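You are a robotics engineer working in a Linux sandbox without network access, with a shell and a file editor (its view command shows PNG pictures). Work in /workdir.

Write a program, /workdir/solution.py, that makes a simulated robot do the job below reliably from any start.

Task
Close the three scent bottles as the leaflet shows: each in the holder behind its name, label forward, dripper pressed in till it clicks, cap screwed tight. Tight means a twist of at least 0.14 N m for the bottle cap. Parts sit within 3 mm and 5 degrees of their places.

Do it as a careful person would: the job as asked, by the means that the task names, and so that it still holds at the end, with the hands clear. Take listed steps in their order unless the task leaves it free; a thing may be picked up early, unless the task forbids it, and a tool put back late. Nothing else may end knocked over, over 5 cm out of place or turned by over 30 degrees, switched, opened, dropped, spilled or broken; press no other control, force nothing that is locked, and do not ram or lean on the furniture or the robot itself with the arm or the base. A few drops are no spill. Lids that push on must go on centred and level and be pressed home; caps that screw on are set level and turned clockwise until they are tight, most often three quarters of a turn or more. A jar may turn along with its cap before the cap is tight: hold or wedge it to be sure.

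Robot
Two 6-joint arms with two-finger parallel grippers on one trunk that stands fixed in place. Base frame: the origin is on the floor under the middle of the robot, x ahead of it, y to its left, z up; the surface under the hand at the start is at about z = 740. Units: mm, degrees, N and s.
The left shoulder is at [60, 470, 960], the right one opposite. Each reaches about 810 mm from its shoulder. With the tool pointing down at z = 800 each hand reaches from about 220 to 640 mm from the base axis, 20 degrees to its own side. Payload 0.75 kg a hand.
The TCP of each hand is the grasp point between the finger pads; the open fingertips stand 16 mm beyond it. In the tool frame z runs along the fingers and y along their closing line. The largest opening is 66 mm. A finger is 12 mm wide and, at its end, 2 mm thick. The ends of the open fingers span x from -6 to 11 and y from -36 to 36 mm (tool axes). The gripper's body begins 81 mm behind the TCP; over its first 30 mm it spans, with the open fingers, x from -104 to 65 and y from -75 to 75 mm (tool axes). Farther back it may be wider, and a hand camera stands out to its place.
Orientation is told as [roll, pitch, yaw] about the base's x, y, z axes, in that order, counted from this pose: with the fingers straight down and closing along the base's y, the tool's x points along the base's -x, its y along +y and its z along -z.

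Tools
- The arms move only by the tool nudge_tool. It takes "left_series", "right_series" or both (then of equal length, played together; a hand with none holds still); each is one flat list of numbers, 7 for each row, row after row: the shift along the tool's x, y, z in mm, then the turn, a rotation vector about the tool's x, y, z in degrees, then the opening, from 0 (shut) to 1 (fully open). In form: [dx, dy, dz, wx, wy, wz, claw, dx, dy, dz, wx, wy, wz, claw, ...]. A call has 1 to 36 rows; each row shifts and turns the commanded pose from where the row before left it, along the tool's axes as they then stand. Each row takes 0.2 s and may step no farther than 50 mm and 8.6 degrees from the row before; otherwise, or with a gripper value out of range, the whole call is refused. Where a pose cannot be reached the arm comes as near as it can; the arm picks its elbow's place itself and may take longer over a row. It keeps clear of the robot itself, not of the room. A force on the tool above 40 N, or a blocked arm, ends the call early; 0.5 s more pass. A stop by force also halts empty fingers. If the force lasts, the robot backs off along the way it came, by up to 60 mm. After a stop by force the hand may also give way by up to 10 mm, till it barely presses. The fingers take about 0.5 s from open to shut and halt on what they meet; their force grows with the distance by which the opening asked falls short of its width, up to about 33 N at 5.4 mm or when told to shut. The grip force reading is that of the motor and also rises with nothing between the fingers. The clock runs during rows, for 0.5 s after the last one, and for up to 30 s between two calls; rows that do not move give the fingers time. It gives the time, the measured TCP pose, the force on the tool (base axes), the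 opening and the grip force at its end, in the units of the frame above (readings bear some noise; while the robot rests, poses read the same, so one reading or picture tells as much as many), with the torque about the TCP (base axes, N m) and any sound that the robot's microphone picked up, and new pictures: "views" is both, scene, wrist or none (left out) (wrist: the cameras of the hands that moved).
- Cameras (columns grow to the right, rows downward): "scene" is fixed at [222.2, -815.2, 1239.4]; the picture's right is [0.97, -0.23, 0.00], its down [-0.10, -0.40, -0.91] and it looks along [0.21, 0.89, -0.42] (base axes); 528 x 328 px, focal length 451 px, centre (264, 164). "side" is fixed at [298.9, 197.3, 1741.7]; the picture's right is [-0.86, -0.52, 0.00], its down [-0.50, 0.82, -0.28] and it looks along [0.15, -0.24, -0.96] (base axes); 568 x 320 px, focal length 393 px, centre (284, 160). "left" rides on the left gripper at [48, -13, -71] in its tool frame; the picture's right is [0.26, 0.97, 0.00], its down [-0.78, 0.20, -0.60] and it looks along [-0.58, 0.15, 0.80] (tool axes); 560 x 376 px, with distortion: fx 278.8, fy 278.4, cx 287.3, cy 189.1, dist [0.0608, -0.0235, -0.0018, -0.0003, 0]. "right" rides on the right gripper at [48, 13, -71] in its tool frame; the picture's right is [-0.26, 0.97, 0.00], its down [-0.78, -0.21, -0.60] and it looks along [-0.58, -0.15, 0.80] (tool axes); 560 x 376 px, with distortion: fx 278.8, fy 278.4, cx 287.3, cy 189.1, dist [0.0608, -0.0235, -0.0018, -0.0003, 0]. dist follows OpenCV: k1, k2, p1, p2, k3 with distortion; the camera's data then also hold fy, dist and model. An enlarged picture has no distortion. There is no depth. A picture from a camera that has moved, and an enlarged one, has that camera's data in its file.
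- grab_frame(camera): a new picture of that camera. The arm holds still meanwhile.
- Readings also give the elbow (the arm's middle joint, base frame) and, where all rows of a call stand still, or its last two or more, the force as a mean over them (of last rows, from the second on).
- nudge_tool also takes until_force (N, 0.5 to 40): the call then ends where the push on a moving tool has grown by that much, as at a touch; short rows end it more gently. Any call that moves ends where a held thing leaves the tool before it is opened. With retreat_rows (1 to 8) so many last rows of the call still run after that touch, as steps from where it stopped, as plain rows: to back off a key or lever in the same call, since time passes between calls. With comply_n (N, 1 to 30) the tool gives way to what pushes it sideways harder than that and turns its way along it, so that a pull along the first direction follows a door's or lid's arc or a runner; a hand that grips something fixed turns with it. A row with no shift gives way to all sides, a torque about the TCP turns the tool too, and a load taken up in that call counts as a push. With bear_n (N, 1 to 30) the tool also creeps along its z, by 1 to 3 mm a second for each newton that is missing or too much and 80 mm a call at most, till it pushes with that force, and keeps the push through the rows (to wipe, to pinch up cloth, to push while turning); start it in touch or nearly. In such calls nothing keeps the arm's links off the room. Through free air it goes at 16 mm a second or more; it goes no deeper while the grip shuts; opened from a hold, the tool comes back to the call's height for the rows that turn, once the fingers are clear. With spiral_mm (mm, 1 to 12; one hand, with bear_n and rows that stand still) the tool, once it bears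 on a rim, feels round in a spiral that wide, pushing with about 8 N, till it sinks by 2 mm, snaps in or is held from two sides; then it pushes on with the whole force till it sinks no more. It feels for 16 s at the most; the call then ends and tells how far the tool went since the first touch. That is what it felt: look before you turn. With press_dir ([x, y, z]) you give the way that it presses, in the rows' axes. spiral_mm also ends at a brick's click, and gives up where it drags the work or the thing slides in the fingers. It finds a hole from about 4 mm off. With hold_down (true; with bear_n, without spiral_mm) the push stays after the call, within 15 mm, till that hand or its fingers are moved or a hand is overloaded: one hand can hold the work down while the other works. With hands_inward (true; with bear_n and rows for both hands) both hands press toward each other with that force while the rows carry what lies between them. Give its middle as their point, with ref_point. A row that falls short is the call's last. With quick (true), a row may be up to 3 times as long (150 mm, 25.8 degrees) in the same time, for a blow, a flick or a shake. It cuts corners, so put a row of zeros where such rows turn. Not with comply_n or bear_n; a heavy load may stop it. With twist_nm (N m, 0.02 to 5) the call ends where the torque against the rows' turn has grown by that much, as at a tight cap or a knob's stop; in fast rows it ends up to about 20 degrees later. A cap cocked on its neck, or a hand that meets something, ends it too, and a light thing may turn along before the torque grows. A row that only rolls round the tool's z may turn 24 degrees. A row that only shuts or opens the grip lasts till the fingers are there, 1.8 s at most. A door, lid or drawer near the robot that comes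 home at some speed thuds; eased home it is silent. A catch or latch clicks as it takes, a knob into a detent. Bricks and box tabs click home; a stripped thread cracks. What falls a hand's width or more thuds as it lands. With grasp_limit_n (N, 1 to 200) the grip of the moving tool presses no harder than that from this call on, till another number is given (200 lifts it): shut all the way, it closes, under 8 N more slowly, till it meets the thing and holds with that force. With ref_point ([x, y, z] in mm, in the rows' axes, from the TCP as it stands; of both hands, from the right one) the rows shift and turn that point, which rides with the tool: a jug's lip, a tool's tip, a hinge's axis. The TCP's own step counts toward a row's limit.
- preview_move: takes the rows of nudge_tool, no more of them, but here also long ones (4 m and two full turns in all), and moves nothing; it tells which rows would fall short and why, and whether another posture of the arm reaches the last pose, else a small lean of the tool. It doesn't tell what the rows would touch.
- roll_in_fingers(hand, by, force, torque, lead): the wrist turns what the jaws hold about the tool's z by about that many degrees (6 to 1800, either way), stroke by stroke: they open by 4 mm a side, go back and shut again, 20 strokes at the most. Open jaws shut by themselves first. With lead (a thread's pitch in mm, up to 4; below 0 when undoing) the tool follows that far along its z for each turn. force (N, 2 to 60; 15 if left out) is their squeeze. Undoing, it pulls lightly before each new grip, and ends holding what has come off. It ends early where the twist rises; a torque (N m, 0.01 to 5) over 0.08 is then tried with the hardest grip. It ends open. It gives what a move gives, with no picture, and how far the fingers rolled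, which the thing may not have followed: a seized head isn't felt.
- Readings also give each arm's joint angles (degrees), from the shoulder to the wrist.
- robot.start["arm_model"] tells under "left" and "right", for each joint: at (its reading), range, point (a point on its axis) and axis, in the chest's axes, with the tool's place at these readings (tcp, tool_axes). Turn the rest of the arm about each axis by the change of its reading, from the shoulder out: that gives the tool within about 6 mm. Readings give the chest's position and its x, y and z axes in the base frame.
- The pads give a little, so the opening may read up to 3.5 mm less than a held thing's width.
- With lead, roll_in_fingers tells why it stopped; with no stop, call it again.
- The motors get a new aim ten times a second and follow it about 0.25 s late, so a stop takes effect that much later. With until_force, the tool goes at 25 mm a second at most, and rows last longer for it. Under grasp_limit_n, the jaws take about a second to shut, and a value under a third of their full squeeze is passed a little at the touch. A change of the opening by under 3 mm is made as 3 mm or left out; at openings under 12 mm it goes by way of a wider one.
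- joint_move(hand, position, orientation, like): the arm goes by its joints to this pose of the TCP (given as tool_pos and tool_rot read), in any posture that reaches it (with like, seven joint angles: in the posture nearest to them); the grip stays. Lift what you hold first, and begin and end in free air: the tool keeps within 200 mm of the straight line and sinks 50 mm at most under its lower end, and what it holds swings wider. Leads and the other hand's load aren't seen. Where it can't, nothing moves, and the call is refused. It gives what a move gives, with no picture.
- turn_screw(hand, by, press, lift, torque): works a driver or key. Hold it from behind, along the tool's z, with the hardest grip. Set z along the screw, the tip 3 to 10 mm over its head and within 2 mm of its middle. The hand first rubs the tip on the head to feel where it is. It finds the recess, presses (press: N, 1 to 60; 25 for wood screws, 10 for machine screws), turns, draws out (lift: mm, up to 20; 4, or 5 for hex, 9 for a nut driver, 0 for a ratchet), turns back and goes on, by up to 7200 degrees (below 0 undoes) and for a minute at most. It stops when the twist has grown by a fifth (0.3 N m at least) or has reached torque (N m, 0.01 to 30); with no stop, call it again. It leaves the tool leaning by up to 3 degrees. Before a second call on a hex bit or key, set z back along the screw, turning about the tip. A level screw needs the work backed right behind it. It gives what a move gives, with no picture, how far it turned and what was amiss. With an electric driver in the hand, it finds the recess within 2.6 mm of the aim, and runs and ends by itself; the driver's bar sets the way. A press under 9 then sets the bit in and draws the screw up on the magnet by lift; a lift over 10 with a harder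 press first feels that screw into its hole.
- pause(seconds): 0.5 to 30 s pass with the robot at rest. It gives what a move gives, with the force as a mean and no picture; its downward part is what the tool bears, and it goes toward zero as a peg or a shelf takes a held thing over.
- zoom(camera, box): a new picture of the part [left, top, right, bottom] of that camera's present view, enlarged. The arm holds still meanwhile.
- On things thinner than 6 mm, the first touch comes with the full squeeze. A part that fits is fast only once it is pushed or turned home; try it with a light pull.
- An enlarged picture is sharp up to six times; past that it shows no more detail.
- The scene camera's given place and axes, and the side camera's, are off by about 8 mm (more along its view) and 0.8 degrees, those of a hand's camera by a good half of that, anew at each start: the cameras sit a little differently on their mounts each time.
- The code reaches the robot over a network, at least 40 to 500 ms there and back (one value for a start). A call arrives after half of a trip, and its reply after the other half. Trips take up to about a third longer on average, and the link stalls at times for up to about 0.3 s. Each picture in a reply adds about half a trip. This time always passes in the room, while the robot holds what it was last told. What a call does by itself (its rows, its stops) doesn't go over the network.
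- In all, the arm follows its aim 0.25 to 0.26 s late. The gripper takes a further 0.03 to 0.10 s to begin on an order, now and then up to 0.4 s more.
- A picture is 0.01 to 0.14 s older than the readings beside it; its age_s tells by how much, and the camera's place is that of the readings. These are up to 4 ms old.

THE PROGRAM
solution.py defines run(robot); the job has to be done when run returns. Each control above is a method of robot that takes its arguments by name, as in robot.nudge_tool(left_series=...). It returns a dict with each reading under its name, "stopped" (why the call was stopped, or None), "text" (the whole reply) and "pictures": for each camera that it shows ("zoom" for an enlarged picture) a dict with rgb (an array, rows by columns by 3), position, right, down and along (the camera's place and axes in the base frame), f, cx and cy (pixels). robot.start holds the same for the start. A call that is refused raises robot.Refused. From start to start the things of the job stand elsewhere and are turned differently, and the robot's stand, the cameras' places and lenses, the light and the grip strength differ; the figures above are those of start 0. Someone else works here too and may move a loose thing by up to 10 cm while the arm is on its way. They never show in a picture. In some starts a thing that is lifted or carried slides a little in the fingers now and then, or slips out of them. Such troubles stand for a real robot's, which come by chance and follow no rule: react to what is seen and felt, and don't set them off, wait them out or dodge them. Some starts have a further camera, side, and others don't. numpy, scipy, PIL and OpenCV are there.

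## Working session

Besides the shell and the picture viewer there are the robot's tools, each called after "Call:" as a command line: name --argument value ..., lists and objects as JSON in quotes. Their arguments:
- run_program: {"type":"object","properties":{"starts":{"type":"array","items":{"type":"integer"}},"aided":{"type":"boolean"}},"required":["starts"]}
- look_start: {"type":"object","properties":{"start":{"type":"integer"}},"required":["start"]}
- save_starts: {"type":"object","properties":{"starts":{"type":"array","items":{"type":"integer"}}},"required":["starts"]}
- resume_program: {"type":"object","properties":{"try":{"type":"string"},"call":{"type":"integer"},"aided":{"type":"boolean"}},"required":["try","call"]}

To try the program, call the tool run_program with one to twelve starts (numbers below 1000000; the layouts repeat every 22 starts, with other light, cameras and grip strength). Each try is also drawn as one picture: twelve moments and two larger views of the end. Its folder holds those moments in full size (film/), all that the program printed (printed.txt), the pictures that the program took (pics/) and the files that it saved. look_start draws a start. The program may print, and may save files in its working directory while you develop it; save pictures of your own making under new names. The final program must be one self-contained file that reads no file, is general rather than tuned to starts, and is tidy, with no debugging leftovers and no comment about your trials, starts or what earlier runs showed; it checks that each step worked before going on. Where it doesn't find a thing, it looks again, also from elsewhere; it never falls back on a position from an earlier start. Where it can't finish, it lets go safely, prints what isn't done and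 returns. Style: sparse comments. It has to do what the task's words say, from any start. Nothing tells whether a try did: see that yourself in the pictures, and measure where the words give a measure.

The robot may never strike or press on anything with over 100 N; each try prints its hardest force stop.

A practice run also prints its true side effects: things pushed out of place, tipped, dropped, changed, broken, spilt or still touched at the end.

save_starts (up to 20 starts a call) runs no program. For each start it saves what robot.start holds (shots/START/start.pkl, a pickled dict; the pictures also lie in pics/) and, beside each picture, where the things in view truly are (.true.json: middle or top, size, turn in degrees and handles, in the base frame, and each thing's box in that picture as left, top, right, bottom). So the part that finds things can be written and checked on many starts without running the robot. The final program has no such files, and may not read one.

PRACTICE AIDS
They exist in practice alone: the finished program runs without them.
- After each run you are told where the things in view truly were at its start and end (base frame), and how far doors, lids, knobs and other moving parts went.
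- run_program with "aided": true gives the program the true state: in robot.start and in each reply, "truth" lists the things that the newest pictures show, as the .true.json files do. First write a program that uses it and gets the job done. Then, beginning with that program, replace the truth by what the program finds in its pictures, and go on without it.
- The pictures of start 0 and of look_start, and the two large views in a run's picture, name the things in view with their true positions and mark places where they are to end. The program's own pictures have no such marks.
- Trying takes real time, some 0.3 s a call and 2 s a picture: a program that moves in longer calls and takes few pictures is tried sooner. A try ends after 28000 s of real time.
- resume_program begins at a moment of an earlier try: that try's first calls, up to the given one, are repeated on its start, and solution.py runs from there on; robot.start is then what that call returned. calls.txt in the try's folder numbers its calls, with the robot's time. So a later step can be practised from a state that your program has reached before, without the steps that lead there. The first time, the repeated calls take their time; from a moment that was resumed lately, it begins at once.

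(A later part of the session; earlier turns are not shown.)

```bash
cd /workdir && cat src/g_plan.py
```

```text
# ---------------------------------------------------------------- planning

HEADINGS, TILTS, ALL_TILTS = np.arange(0, 360, 5.0), np.arange(15, 61, 5.0), np.arange(-45, 66, 5.0)
REGRIP_COST = 3.0
FOOTPRINTS = {"bottle": 32.0, "dripper": 15.0, "cap": 21.0}

# A point of the fingers, the tip, goes this high on a part's axis and this far short of it. Fallen parts are pinched.
CORNER = vec(8.5, 0, 16)
Grip = namedtuple("Grip", "height short opening width tip tilts", defaults=(CORNER, TILTS))
GRIPS = {"bottle": Grip(82.5, 2.0, 44, 20.5), "dripper": Grip(13.0, 2.5, 38, 18.9), "cap": Grip(9.0, 1.0, 46, 28.5)}
PINCHES = {"bottle": [Grip(height, 0.0, opening, 38.0, vec(3.5, 0, 4), ALL_TILTS)
                      for height, opening in ((42, 64), (60, 55), (16, 55))],
           "dripper": [Grip(15.0, 0.0, 40, 18.9, vec(3.5, 0, 11.5), ALL_TILTS)],
           "cap": [Grip(15.0, 0.0, 52, 28.5, vec(3.5, 0, 8), ALL_TILTS)]}

# A part is taken with the tool at a heading and tilt, and brought to a goal: at a pocket, or else on the table.
Move = namedtuple("Move", "cost part arm grip heading tilt goal slot")


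def grasp_at(pose, heading, tilt, grip):
    """The tool's place and axes for gripping a part that has a pose."""
    R = tool_axes(heading, tilt)
    return pose(UP * grip.height) - grip.short * np.cross(R[..., 1], UP) - R @ grip.tip, R


class Obstacles:
    """Ceilings over everything that stands about, one for each safety margin."""
    MARGINS, COSTS = (4, 8, 14, 22), vec(0, 0.3, 1.2, 5, np.inf)

    def __init__(self, relief, bodies):
        self.cells = relief.cells
        heights = np.where(relief.heights > TABLE, relief.heights, 0).astype(np.float32)
        for solid in (solid for body in bodies for solid in body.solids()):
            patch = np.zeros(heights.shape, np.float32)
            outline = cv2.convexHull(self.cells(solid)[:, ::-1].astype(np.int32))
            cv2.fillConvexPoly(patch, outline, float(solid[:, 2].max()))
            heights = np.maximum(heights, patch)
        sizes = [2 * round(margin / relief.STEP) + 1 for margin in self.MARGINS]
        discs = [cv2.getStructuringElement(cv2.MORPH_ELLIPSE, (size, size)) for size in sizes]
        self.ceilings = np.dstack([cv2.dilate(heights, disc) + margin for disc, margin in zip(discs, self.MARGINS)])

    def lift_needed(self, points):
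        """For each margin, by how much each set of points would have to rise to keep it."""
        i, j = np.moveaxis(self.cells(points), -1, 0)
        return (self.ceilings[i, j] - points[..., 2:]).max(-2)

    def cost(self, points):
        return self.COSTS[(self.lift_needed(points) > 0).sum(-1)]


def pose_costs(arms, obstacles, p, R, opening):
    """For each arm, the cost of tool poses that are reached from above."""
    costs = np.array([np.maximum(arm.strain(p, R), arm.strain(p + 30 * UP, R)) for arm in arms])
    able = np.isfinite(costs).any(0)
    if able.any():
        points = hand_points(opening) @ np.swapaxes(R[able], 1, 2) + p[able][:, None]
        low = points[:, -len(HAND_BODY):, 2].min(1) < TABLE + 12
        costs[:, able] += np.where(low, np.inf, obstacles.cost(points))
    return costs


def grasp_costs(arms, obstacles, pose, grip):
    """The cost of each grasp of a part: by arm, tilt, and heading counted from the part's yaw."""
    tilt, heading = np.meshgrid(grip.tilts, HEADINGS + pose.yaw, indexing="ij")
    costs = pose_costs(arms, obstacles, *grasp_at(pose, heading, tilt, grip), grip.opening)
    return (costs + np.minimum(((tilt - 25) / 22) ** 2, 2.5)).astype(np.float32)


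def free_places(cell, obstacles, radius):
    grid = plane_grid((310, 640), cell.holder.pose.p[1] + vec(-245, 246), TABLE, 35).reshape(-1, 3)
    footprint = np.vstack([ring(r, 0, 24) for r in np.arange(radius, 0, -15.0)])
    return [place for place in grid if obstacles.cost(place + footprint) == 0]


def cheapest(costs):
    return np.unravel_index(costs.argmin(), costs.shape)


class Planner:
    """Finds the next move for one kind of part: straight to a pocket, or to a free spot for a better grip."""

    def __init__(self, cell, kind):
        self.cell, self.kind, self.spots = cell, kind, None

    def costs(self, pose, bodies):
        return grasp_costs(self.cell.arms, Obstacles(self.cell.relief, bodies), pose, GRIPS[self.kind])

    def free_spots(self):
        """Spots on the table, each with its grasp costs by the part's yaw and the costs of turning a part there."""
        if self.spots is None:
            obstacles = Obstacles(self.cell.relief, self.cell.others())
            turned = np.add.outer(*[np.arange(len(HEADINGS))] * 2) % len(HEADINGS)
            self.spots = []
            for place in free_places(self.cell, obstacles, FOOTPRINTS[self.kind]):
                plain = grasp_costs(self.cell.arms, obstacles, standing(*place), GRIPS[self.kind])
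                costs = np.moveaxis(plain[..., turned], 2, 0)
                self.spots.append((place, costs, (plain + costs).min((1, 2, 3))[turned[-np.arange(len(HEADINGS))]]))
        return self.spots

    def plan(self, part, slot):
        seat = self.cell.seat(self.kind, slot)
        start = self.costs(part.pose, self.cell.others(part))
        end = self.costs(seat, self.cell.others(part, slot=slot))
        if any(other.slot is None and other.covers(seat.p, 5) for other in self.cell.parts if other is not part):
            end += np.inf
        way = end.argmin(2)
        if self.kind != "bottle":
            end = end.min(2, keepdims=True)
        a, t, g = cheapest(start + end)
        goal = seat if self.kind == "bottle" else standing(*seat.p, HEADINGS[way[a, t]] - HEADINGS[g])
        best = (np.inf if part.doubtful else (start + end).min(), (a, t, g), goal, slot)
        for place, costs, turning in self.free_spots() if best[0] > REGRIP_COST + 1 else ():
            onward = (costs + end).min((1, 2, 3))
            onward = np.minimum(onward, (turning + onward).min(1) + REGRIP_COST)
            total = (start + costs).min((1, 2, 3)) + onward + REGRIP_COST
            total += 0.002 * (norm(place - part.pose.p) + norm(place - seat.p))
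            if total.min() < best[0]:
                k = total.argmin()
                best = (total[k], cheapest(start + costs[k]), standing(*place, HEADINGS[k]), None)
        cost, (a, t, g), goal, slot = best
        return Move(cost, part, self.cell.arms[a], GRIPS[self.kind], part.pose.yaw + HEADINGS[g], TILTS[t], goal, slot)

    def next_move(self):
        cell = self.cell
        loose = [part for part in cell.parts if part.kind == self.kind and part.slot is None and part.upright]
        slots = cell.open_seats(self.kind)
        moves = {(part, slot): self.plan(part, slot) for part in loose for slot in slots
                 if part.scent in (None, cell.order[slot])}
        shares = [[moves[pair] for pair in zip(loose, order) if pair in moves]
                  for order in itertools.permutations(slots)]
        share = min(shares, key=lambda share: sum(min(move.cost, 100) - 200 for move in share))
        move = min(share, key=lambda move: move.cost, default=None)
        if move is None or not np.isfinite(move.cost):
            raise Trouble(f"no {self.kind} was found within reach")
        return move


class Righting:
    """Finds the first move of the cheapest way to stand a fallen part up. The move's goal is a pose of the tool.

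    Tilting the hand changes the part's lean by as much. Where that is not enough, it is laid down elsewhere first."""

    def __init__(self, cell, part):
        self.arms, self.part = cell.arms, part
        self.obstacles = Obstacles(cell.relief, cell.others(part))
        self.places = free_places(cell, self.obstacles, max(FOOTPRINTS[part.kind], 0.45 * part.shape.height))
        self.leans = np.unique(np.outer((-1, 1), LEANS[part.kind]))
        angles = np.add.outer(self.leans, ALL_TILTS)
        errors = wrap(np.subtract.outer(angles, angles))
        self.mismatch = np.where(np.abs(errors) < 14, (errors / 4) ** 2, np.inf)

    def costs(self, grip):
        """Grasp costs by lean, place, arm, tilt and heading."""
        tables = {lean: [grasp_costs(self.arms, self.obstacles, resting(self.part.kind, place, 0, lean), grip)
                         for place in self.places] for lean in LEANS[self.part.kind]}
        return np.array([tables[abs(lean)] for lean in self.leans])

    def remaining(self, costs):
        """The cost of what is still to do, by lean, place and heading."""
        to_do = np.where(self.leans == 0, 0, np.inf)[:, None, None] + np.zeros((len(self.places), len(HEADINGS)))
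        for _ in range(2):
            ends = (costs + to_do[:, :, None, None]).min((1, 4))
            onward = (self.mismatch[:, None] + ends.swapaxes(0, 1)[:, None]).min((3, 4))
            to_do = np.minimum(to_do, (costs + onward[:, None, :, :, None]).min((2, 3)) + 2 * REGRIP_COST)
            to_do = np.minimum(to_do, np.roll(to_do[::-1], len(HEADINGS) // 2, 2))
        distances = norm(np.array(self.places) - self.part.centre)[:, None]
        return to_do + 0.5 * np.minimum(to_do, 40).mean(2, keepdims=True) + 0.003 * distances

    def best_move(self, grip, ends):
        """The jaws straighten a part that lies a little askew. A small one may be gripped any way, only to move it."""
        part, leans = self.part, self.leans
        start, best_ends = grasp_costs(self.arms, self.obstacles, part.pose, grip), ends.min((1, 4)).swapaxes(0, 1)
        options = []
        for g, heading in enumerate(HEADINGS):
            lean = np.abs(leans - part.pose.lean * (1 if abs(wrap(heading)) < 90 else -1)).argmin()
            askew = abs(wrap(heading, 180)) * part.sided
            total = start[:, :, g, None, None] + self.mismatch[lean] + best_ends[:, None] + min(askew / 6, 4) ** 2
            if askew > 20:
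                total[:, :, (np.arange(len(leans)) != lean) | (part.kind == "bottle")] = np.inf
            options.append((total.min(), heading, cheapest(total)))
        cost, heading, (a, t, lean, end_t) = min(options, key=lambda option: option[0])
        s, g = cheapest(ends[lean, :, a, end_t])
        goal = resting(part.kind, self.places[s], HEADINGS[g], leans[lean])
        p, R = grasp_at(goal, HEADINGS[g], ALL_TILTS[end_t], grip)
        note("righting", part.kind, part.centre, part.pose.lean, part.pose.yaw, "cost", cost, grip.height, self.arms[a].side, heading, ALL_TILTS[t], "->", self.places[s], HEADINGS[g], ALL_TILTS[end_t], leans[lean])
        return Move(cost, part, self.arms[a], grip, part.pose.yaw + heading, ALL_TILTS[t], Pose(R, p), None)

    def next_move(self):
        to_do = None
        for grip in PINCHES[self.part.kind] if self.places else ():
            costs = self.costs(grip)
            to_do = self.remaining(costs) if to_do is None else to_do
            move = self.best_move(grip, costs + to_do[:, :, None, None])
            if np.isfinite(move.cost):
                return move
        return None


def easiest_spot(cell, arm):
    """Where on the table the held part is best stood, with the grip that it has."""
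    part, hold = arm.held, arm.grasp.inv()
    obstacles = Obstacles(cell.relief, cell.others(part))
    R = turn(np.outer(HEADINGS, UP))
    options = [(np.inf, None)]
    for place in free_places(cell, obstacles, FOOTPRINTS[part.kind]):
        costs = pose_costs([arm], obstacles, place + R @ hold.p, R @ hold.R, arm.opening + 20)[0]
        options.append((costs.min() + 0.01 * norm(place - arm.pose.p), standing(*place, HEADINGS[costs.argmin()])))
    _, goal = min(options, key=lambda option: option[0])
    if goal is None:
        raise Trouble(f"there is no room to stand a {part.kind}")
    return goal


def carry_way(arm, obstacles, start, goal, turning):
    """Poses of the held part from above its start to above a goal, as low as what lies between allows."""
    hold = arm.grasp.inv()
    load = np.vstack([hold(hand_points(arm.opening)), arm.held.shape.points[::3]])
    low = max(start.p[2], goal.p[2])
    along = np.linspace(0, 1, 31)
    R = turn(np.outer(start.yaw + turning * along, UP))
    middle = (start.p + goal.p) * vec(0.5, 0.5, 0) + UP * low
    ways = []
    for via in middle + box(*[np.arange(-140, 141, 35)] * 2, (0,)):
        corners = np.array([np.r_[start.p[:2], low], via, np.r_[goal.p[:2], low]])
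        lengths = np.r_[0, np.cumsum(norm(np.diff(corners, axis=0)) + 0.01)]
        places = np.array([np.interp(along * lengths[-1], lengths, c) for c in corners.T]).T
        lift = max(obstacles.lift_needed(load @ np.swapaxes(R, 1, 2) + places[:, None])[:, 2].max(), 0)
        strain = arm.strain(places + UP * lift + R @ hold.p, R @ hold.R).max()
        ways.append((lift + 0.2 * lengths[-1] + 10 * min(strain, 50), corners + UP * lift, lengths))
    _, corners, lengths = min(ways, key=lambda way: way[0])
    shares = np.r_[0, eased(int(1.5 * max(lengths[-1] / 18, abs(turning) / 6)) + 2)]
    return [standing(*[np.interp(s * lengths[-1], lengths, c) for c in corners.T], start.yaw + turning * s)
            for s in shares]


def stroke_plan(cell, cap):
    """The arm, tilt, first heading and length of the strokes that turn a cap on its bottle."""
    obstacles = Obstacles(cell.relief, cell.others(slot=cap.slot))
    costs = grasp_costs(cell.arms, obstacles, standing(*cap.pose.p), GRIPS["cap"]) + TILTS[:, None] / 30
    plans = []
    for steps in (4, 6, 9, 12, 15, 18):
        worst = np.max([np.roll(costs, k, 2) for k in range(steps + 1)], 0)
        a, t, g = cheapest(worst)
        plans.append((worst.min() + 25 / steps, cell.arms[a], TILTS[t], HEADINGS[g], 5 * steps))
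    cost, *plan = min(plans, key=lambda plan: plan[0])
    note("strokes", cost, plan[0].side, *plan[1:])
    if not np.isfinite(cost):
        raise Trouble("the cap is out of reach")
    return plan
```

```bash
cd /workdir && cat src/c_view.py src/f_cell.py
```

```text
# ---------------------------------------------------------------- pictures and model fitting

def camera_pose(picture):
    axes = np.array([picture["right"], picture["down"], picture["along"]]).T
    return Pose(Rotation.from_matrix(axes).as_matrix(), picture["position"])


def sample(image, uv, border=0.0):
    flat = np.ascontiguousarray(uv, np.float32).reshape(-1, 2)
    size = len(flat)
    grid = np.pad(flat, ((0, -size % 512 + 512), (0, 0))).reshape(-1, 512, 2)
    out = cv2.remap(image, grid, None, cv2.INTER_LINEAR, borderValue=(border,) * 3)
    return out.reshape(-1, *image.shape[2:])[:size].reshape(uv.shape[:-1] + image.shape[2:])


def depth_inside(polygon, points):
    """How far the points lie inside a convex polygon; negative outside."""
    side = unit(np.roll(polygon, -1, 0) - polygon)
    inward = np.c_[-side[:, 1], side[:, 0]]
    return (points @ inward.T - (polygon * inward).sum(1)).min(1)


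class View:
    """A picture with its camera's pose; screens are solids, such as fingers, that spoil edges."""

    def __init__(self, picture, pose=None, slack=(0,) * 6, screens=()):
        self.rgb = np.asarray(picture["rgb"])
        self.image = cv2.GaussianBlur(self.rgb.astype(np.float32), (0, 0), 0.7)
        self.focal = vec(picture["f"], picture.get("fy") or picture["f"])
        self.centre = vec(picture["cx"], picture["cy"])
        self.size = vec(self.rgb.shape[1], self.rgb.shape[0])
        dist = picture.get("dist")
        self.dist = None if dist is None else np.array(dist, float)
        self.pose = pose or camera_pose(picture)
        self.slack, self.screens = np.array(slack, float), list(screens)

    def flat(self, points):
        local = (points - self.pose.p) @ self.pose.R
        return local[..., :2] / np.maximum(local[..., 2:], 1e-3)

    def depth(self, points):
        return (points - self.pose.p) @ self.pose.R[:, 2]

    def pixel(self, xy):
        xy = np.clip(xy, -30, 30)
        if self.dist is not None:
            k1, k2, p1, p2 = self.dist[:4]
            x, y = np.clip(xy[..., 0], -2, 2), np.clip(xy[..., 1], -2, 2)
            r2 = np.minimum(x * x + y * y, 2.2)
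            xy = xy * (1 + k1 * r2 + k2 * r2 * r2)[..., None] + np.stack(
                [2 * p1 * x * y + p2 * (r2 + 2 * x * x), p1 * (r2 + 2 * y * y) + 2 * p2 * x * y], -1)
        return xy * self.focal + self.centre

    def project(self, points):
        return self.pixel(self.flat(points))

    def within(self, uv, margin=2.0):
        return ((uv >= margin) & (uv <= self.size - 1 - margin)).all(-1)

    def hull(self, points):
        """The outline of a convex solid, and the points that make it."""
        points = points[self.depth(points) > 3]
        if len(points) < 4:
            return None, None
        xy = self.flat(points)
        index = cv2.convexHull((xy * 1000).astype(np.float32), returnPoints=False)[:, 0]
        index = index[norm(xy[index] - xy[np.roll(index, 1)]) > 1e-6]
        return (xy[index], points[index]) if len(index) > 2 else (None, None)

    def covers(self, bodies):
        """All that may hide an edge: outline, the planes that face the camera, and owner."""
        found = [(self.hull(solid)[0], np.zeros((0, 4)), None) for solid in self.screens]
        for body in bodies:
            for solid, planes in zip(body.solids(), body.shape.planes):
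                normals = planes[:, :3] @ body.pose.R.T
                planes = np.c_[normals, planes[:, 3] - normals @ body.pose.p]
                found.append((self.hull(solid)[0], planes[planes @ np.r_[self.pose.p, 1] > 0], body))
        return [cover for cover in found if cover[0] is not None]

    def mask(self, solids, grow=2):
        out = np.zeros(self.rgb.shape[:2], np.uint8)
        for solid in solids:
            polygon, _ = self.hull(solid)
            if polygon is not None:
                dense = np.linspace(polygon, np.roll(polygon, -1, 0), 7, endpoint=False, axis=1)
                cv2.fillPoly(out, [np.round(self.pixel(dense.reshape(-1, 2))).astype(np.int32)], 1)
        return cv2.dilate(out, np.ones((2 * grow + 1,) * 2, np.uint8)) > 0


def outline_samples(view, body, covers, spacing=5.0):
    """Visible edge samples of a body: points, outward directions in the picture, colour weights."""
    hulls = [view.hull(solid) for solid in body.solids()]
    if any(polygon is None for polygon, _ in hulls):
        return None
    margin = 1.5 / view.focal[0]
    points, outward, colours = [np.zeros((0, 3))], [np.zeros((0, 2))], [np.zeros((0, 3))]
    for k, (polygon, corners) in enumerate(hulls if body.shape.colour is not None else ()):
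        side = np.roll(polygon, -1, 0) - polygon
        ends = np.cumsum(norm(side)) * view.focal[0]
        at = np.linspace(0, ends[-1], int(np.clip(ends[-1] / spacing, 12, 140)), endpoint=False)
        i = np.searchsorted(ends, at, side="right")
        share = 1 - (ends[i] - at) / (norm(side)[i] * view.focal[0])
        found = corners[i] + share[:, None] * (np.roll(corners, -1, 0)[i] - corners[i])
        keep = np.ones(len(found), bool)
        for other, _ in hulls[:k] + hulls[k + 1:]:
            keep &= depth_inside(other, view.flat(found)) < -margin
        points.append(found[keep])
        outward.append(unit(side[i][keep])[:, ::-1] * vec(1, -1))
        colours.append(np.tile(body.shape.colour, (keep.sum(), 1)))
    for where, out, facing, colour in body.shape.marks:
        where, out, facing = body.pose(where), out @ body.pose.R.T, body.pose.R @ facing
        if unit(view.pose.p - where.mean(0)) @ facing > 0.22:
            xy = view.flat(where)
            across = unit(view.flat(where + 0.2 * np.cross(out, facing)) - xy)[:, ::-1] * vec(1, -1)
            points.append(where)
            outward.append(across * np.sign(((view.flat(where + 0.2 * out) - xy) * across).sum(1))[:, None])
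            colours.append(np.tile(colour, (len(where), 1)))
    points, outward, colours = np.vstack(points), np.vstack(outward), np.vstack(colours)
    xy = view.flat(points)
    keep = view.within(view.pixel(xy), 4)
    for polygon, planes, owner in covers:
        if owner is not body and keep.any():
            keep &= (depth_inside(polygon, xy) < -2.5 * margin) | (points @ planes[:, :3].T + planes[:, 3] > 0).any(1)
    return (points[keep], outward[keep], colours[keep]) if keep.sum() > 3 else None


def find_edges(view, uv, outward, colours, reach):
    """Offsets along the normals to the best colour step, and how clear each step is."""
    steps = np.arange(-np.ceil(reach) - 1.5, np.ceil(reach) + 1.6, 0.5)
    tangent = outward[:, ::-1] * vec(1, -1)
    grid = (uv[:, None, None] + steps[:, None, None] * outward[:, None, None]
            + vec(-1.2, 0, 1.2)[:, None] * tangent[:, None, None])
    profile = sample(view.image, np.clip(grid, 0, view.size - 1)).mean(2)
    change = (profile[:, :-3] - profile[:, 3:]) / (profile.mean((1, 2)) + 25)[:, None, None]
    score = np.maximum((change * colours[:, None]).sum(2), 0.35 * norm(change))
    at = (steps[:-3] + steps[3:]) / 2
    peak = np.zeros(score.shape, bool)
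    peak[:, 1:-1] = (score[:, 1:-1] >= score[:, :-2]) & (score[:, 1:-1] > score[:, 2:])
    worth = np.where(peak, np.sqrt(score) * np.exp(-0.4 * (at / reach) ** 2), 0)
    rows, i = np.arange(len(uv)), np.clip(worth.argmax(1), 1, len(at) - 2)
    before, best, after = score[rows, i - 1], score[rows, i], score[rows, i + 1]
    offset = at[i] + 0.25 * np.clip((before - after) / np.minimum(before - 2 * best + after, -1e-6), -1, 1)
    return offset, np.where(peak[rows, i], np.clip((best - 0.02) / 0.06, 0, 1), 0)


def edge_rows(view, points, outward):
    """Change of the edge offsets for a shift of the points, in pixels for each mm."""
    uv = view.project(points)
    return np.stack([((view.project(points + 0.1 * axis) - uv) * outward).sum(1) * 10 for axis in np.eye(3)], 1)


def adjust(views, bodies, reaches=(4, 2.5, 1.5, 1, 1), blockers=()):
    """Move bodies and cameras, each within its slack, till the models lie on the pictures' edges."""
    items = list(bodies) + list(views)
    anchor = bodies[0].pose(bodies[0].pivot)
    slack = np.concatenate([item.slack for item in items])
    axes = [body.axes for body in bodies] + [np.eye(3)] * len(views)
    free = slack > 0
    moved = np.zeros(len(slack))
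    for reach in reaches:
        pivots = [body.pose(body.pivot) for body in bodies] + [anchor] * len(views)
        rows, offsets, weights, scales, owners = [], [], [], [], []
        for v, view in enumerate(views, len(bodies)):
            covers = view.covers([*bodies, *blockers])
            for b, body in enumerate(bodies):
                found = outline_samples(view, body, covers)
                if found is None:
                    continue
                points, outward, colours = found
                zoom = view.focal[0] / np.median(view.depth(points))
                offset, clear = find_edges(view, view.project(points), outward, colours, np.clip(reach * zoom, 2, 30))
                shift = edge_rows(view, points, outward)
                row = np.zeros((len(points), len(slack)))
                for k, sign in ((b, 1), (v, -1)):
                    swing = np.radians(np.cross(points - pivots[k], shift))
                    row[:, 6 * k:6 * k + 6] = sign * np.c_[swing @ axes[k], shift @ axes[k]]
                rows.append(row[:, free])
                offsets.append(offset)
                weights.append(clear)
                scales.append(np.full(len(points), 0.35 + 0.1 * zoom))
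                owners.append(np.full(len(points), b))
        for body in bodies:
            body.match, body.seen = 0.0, 0
        if not rows:
            return
        A, r, clear, scale, owner = (np.concatenate(x) for x in (rows, offsets, weights, scales, owners))
        step = np.zeros(len(slack))
        rest = r
        for soft in max(reach, 1) * vec(2, 1.5, 1, 0.8, 0.7, 0.6) if free.any() else ():
            w = 0.25 * clear / scale ** 2 / (1 + (rest / (scale * soft * 1.5)) ** 2) ** 1.5
            prior = slack[free] ** -2
            step[free] = np.linalg.solve((A.T * w) @ A + np.diag(prior), (A.T * w) @ r - prior * moved[free])
            rest = r - A @ step[free]
        moved += step
        for k, item in enumerate(items):
            twist, shift = step[6 * k:6 * k + 6].reshape(2, 3) @ axes[k].T
            item.pose = item.pose.turned(twist, pivots[k]).shifted(shift)
        good = (np.abs(rest) < 2 * scale) * clear
        for b, body in enumerate(bodies):
            body.seen = int((owner == b).sum())
            body.match = float(good[owner == b].mean()) if body.seen else 0.0




def best_fit(views, body, starts, reaches, blockers=(), enough=0.88):
    """Fit a body from where it is thought to be and, unless that matches well, from other starting poses too."""
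    expected, fits = body.pose, []
    for k, start in enumerate([expected, *starts]):
        body.pose = start
        adjust(views, [body], reaches[2:] if k == 0 else reaches, blockers)
        change = norm(body.pose(body.pivot) - expected(body.pivot)) + norm(turn_of(body.pose.R @ expected.R.T))
        fits.append((body.match - 0.08 * ramp(change, 1, 8), body.pose, body.match, body.seen))
        if k == 0 and body.match > enough:
            break
    _, body.pose, body.match, body.seen = max(fits, key=lambda fit: fit[0])

# ---------------------------------------------------------------- the work place

CALIBRATION_VIEWS = vec((0, 8, 935), (25, 25, 920), (-20, 38, 905), (-45, 30, 910), (-45, 8, 950), (-70, 33, 910),
                        (-90, 25, 925), (-105, 10, 960))
SURVEY_VIEWS = ((590, 300, 940, -105, 20), (470, 330, 1010, -90, 0), (330, 110, 1040, 0, -10), (330, 290, 1030, -60, 0))
FURTHER_VIEWS = ((300, 400, 1000, 0, -10), (480, 150, 960, -60, -5), (330, -20, 980, -40, -15))
KINDS = ("bottle", "dripper", "cap")


class Cell:
    """The arms, and what is known of the things on the table."""

    def __init__(self, robot):
        self.robot = robot
        self.arms = [Arm(robot, "left"), Arm(robot, "right")]
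        self.holder, self.order, self.relief, self.parts = None, None, None, []

    def park(self, arm):
        pose = Pose(tool_axes(-20 * arm.sign, 5), (340, 420 * arm.sign, 990))
        if norm(arm.pose.p - pose.p) > 40:
            arm.travel(pose)

    def travel(self, arm, target):
        self.park(self.arms[arm is self.arms[0]])
        arm.travel(target)

    def aimed(self, arm, target, heading, tilt, height, through=(0, 0, 22)):
        """The reachable tool pose at this height that best shows the target behind a point of the tool."""
        R = tool_axes(heading, tilt)
        sight = R @ unit(through - arm.camera.p)
        camera = R @ arm.camera.p + UP * height
        p = target + sight * (camera[2] - target[2]) / sight[2] - R @ arm.camera.p
        return arm.pulled_in(Pose(R, p), 575)

    def placed(self, kind, slot):
        return next((part for part in self.parts if part.kind == kind and part.slot == slot), None)

    def seat(self, kind, slot):
        """Where a part comes to rest at a pocket."""
        if kind == "bottle":
            return self.holder.pose @ standing(0, (1 - slot) * POCKET_PITCH, POCKET_FLOOR)
        return standing(*self.placed("bottle", slot).pose(UP * (DRIPPER_HOME if kind == "dripper" else CAP_LOOSE)))

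    def done(self, kind, slot):
        return any(part.kind == kind and part.slot == slot and part.home for part in self.parts)

    def due(self, kind):
        """The pockets at which a part of this kind is the next to be made fast."""
        below = KINDS[:KINDS.index(kind)]
        return [slot for slot in range(3) if not self.done(kind, slot) and all(self.done(k, slot) for k in below)]

    def open_seats(self, kind):
        return [slot for slot in self.due(kind) if not self.placed(kind, slot)]

    def others(self, *left_out, slot=None):
        """The known things, but for some parts and what is at one pocket."""
        parts = [part for part in self.parts if part not in left_out and (slot is None or part.slot != slot)]
        return [self.holder] + parts

    def find_holder(self, thorough):
        orders = list(itertools.permutations(range(3)))
        found = [spot_holder(View(picture), orders) for picture in self.robot.start["pictures"].values()]
        for arm, y in itertools.product(self.arms, (40, 160, -60)):
            if max(f[0] for f in found) > 1.6 and not thorough:
                break
            self.travel(arm, Pose(tool_axes(-10 * arm.sign, 15), (370, y * arm.sign, 990)))
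            found.append(spot_holder(arm.snap(), orders))
        score, self.order, pose, _ = max(found, key=lambda f: f[0])
        if score < 1.2:
            raise Trouble("the holder was not found")
        self.holder = Body(holder_shape(self.order), pose)

    def sight_holder(self, arm, offset):
        """Look at the holder from many sides. Returns the fingers' fit and the views with their measured poses."""
        target = self.holder.pose(vec(-20, 0, HOLDER_HEIGHT))
        arm.set_opening(MAX_OPENING)
        views, pairs = [], []
        for heading, tilt, height in CALIBRATION_VIEWS + offset:
            pose = self.aimed(arm, target, heading * arm.sign, tilt, height)
            if np.isfinite(arm.strain(pose.p, pose.R)):
                self.travel(arm, pose)
                wide = arm.snap()
                views.append(wide)
                guess = guess_camera(wide, self.holder, self.order)
                if guess:
                    pairs.append((wide, arm.snap((wide.pose @ guess.inv())(self.holder.surroundings(6))), guess))
        fingers = fit_fingers(views)
        sights = [(close, locate_camera(wide, close, guess, fingers[2], self.holder)) for wide, close, guess in pairs]
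        sights = [(view, pose) for view, pose in sights if pose]
        if len(sights) < 4:
            raise Trouble(f"the {arm.side} camera did not see the holder well enough")
        return fingers, sights

    def calibrate(self, offset):
        fingers, sights = {}, []
        for arm in self.arms:
            arm.set_error(np.zeros(len(ERROR_SLACK)))
            fingers[arm.side], found = self.sight_holder(arm, offset)
            sights += found
        misses = calibrate(self.arms, sights, fingers, self.holder)
        note("calibration", misses.round(1), self.holder.pose.p, self.holder.pose.yaw)
        if np.median(misses) > 4:
            raise Trouble("the arms could not be calibrated on the holder")

    def prepare(self):
        """Find the holder and calibrate on it, from other places if that fails."""
        for attempt, offset in enumerate(vec((0, 0, 0), (8, -4, 25), (-8, 4, 45))):
            try:
                self.find_holder(attempt > 0)
                return self.calibrate(offset)
            except FAILURES as trouble:
                print("Trying again:", trouble)
        raise Trouble("the holder could not be measured")

    def look_round(self, stations):
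        sightings = []
        for arm in sorted(self.arms, key=lambda arm: abs(arm.pose.p[1])):
            for x, y, z, heading, tilt in stations:
                pose = Pose(tool_axes(heading * arm.sign, tilt), (x, self.holder.pose.p[1] + y * arm.sign, z))
                self.travel(arm, arm.pulled_in(pose, 575))
                arm.set_opening(MAX_OPENING)
                sightings.append(Sighting(arm.snap(), self.holder))
        return sightings

    def inspect(self, part, blockers):
        """Look closely at what may be a part, to see how it rests. Returns it, or None if it is something else."""
        arm = min(self.arms, key=lambda arm: norm(arm.shoulder - part.centre))
        sightings = []
        for heading in heading_of(part.centre - arm.shoulder) + vec(-50, 0, 50):
            self.travel(arm, self.aimed(arm, part.centre, heading, 12, TRAVEL_HEIGHT, (20, 0, 16)))
            arm.set_opening(MAX_OPENING)
            sightings.append(Sighting(arm.snap(Body(part.shape, part.pose).surroundings(18)), self.holder))
        poses = [part.pose, *rest_poses(part.kind, part.centre, LEANS[part.kind])]
        part = fit_resting(part.kind, poses, sightings, blockers, (5, 4, 3, 2))
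        if part.kind == "cap":
            find_mouth(part, sightings, blockers)
        note("inspect", part.kind, part.centre, part.pose.lean, part.pose.yaw, part.match, part.seen)
        shot([s.view for s in sightings], [part])
        return part if part.match > 0.62 and part.seen > 30 else None

    def gather(self, kind, sightings, before):
        """Note the parts of a kind that the pictures show; those that have moved since before are inspected."""
        for slot in self.open_seats(kind):
            part = find_seated(kind, self.seat(kind, slot), sightings, self.others())
            if part:
                part.slot = None if kind == "bottle" else slot
                self.parts.append(part)
        wanted = 3 - sum(part.kind == kind for part in self.parts)
        y = self.holder.pose.p[1] + vec(-1, 1) * (500 if before else 440)
        found = find_parts(kind, wanted, sightings, (225, 730), y, self.others(), bool(before)) if wanted else []
        for k, part in enumerate(found):
            stayed = any(old.kind == kind and old.upright and norm(old.centre - part.centre) < 6 for old in before)
            if wanted and before and not (stayed and part.upright and part.match > 0.65):
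                part = self.inspect(part, self.others() + found[k + 1:k + wanted])
            if wanted and part and not any(body.covers(part.centre, 3) for body in self.others()):
                self.parts.append(part)
                wanted -= 1

    def survey(self):
        """Find all loose parts and the heights of everything else, from more places if anything is amiss."""
        before, sightings = self.parts, []
        for stations in [SURVEY_VIEWS + FURTHER_VIEWS] if before else [SURVEY_VIEWS, FURTHER_VIEWS]:
            sightings += self.look_round(stations)
            self.parts = [part for part in before if part.home]
            for kind in KINDS:
                self.gather(kind, sightings, before)
            if len(self.parts) == 3 * len(KINDS):
                break
        for part in self.parts:
            if part.kind == "bottle" and part.slot is None and part.upright:
                read_label(part, sightings, self.others(part))
        self.relief = Relief(sightings, self.others())
        keep(sightings)
```

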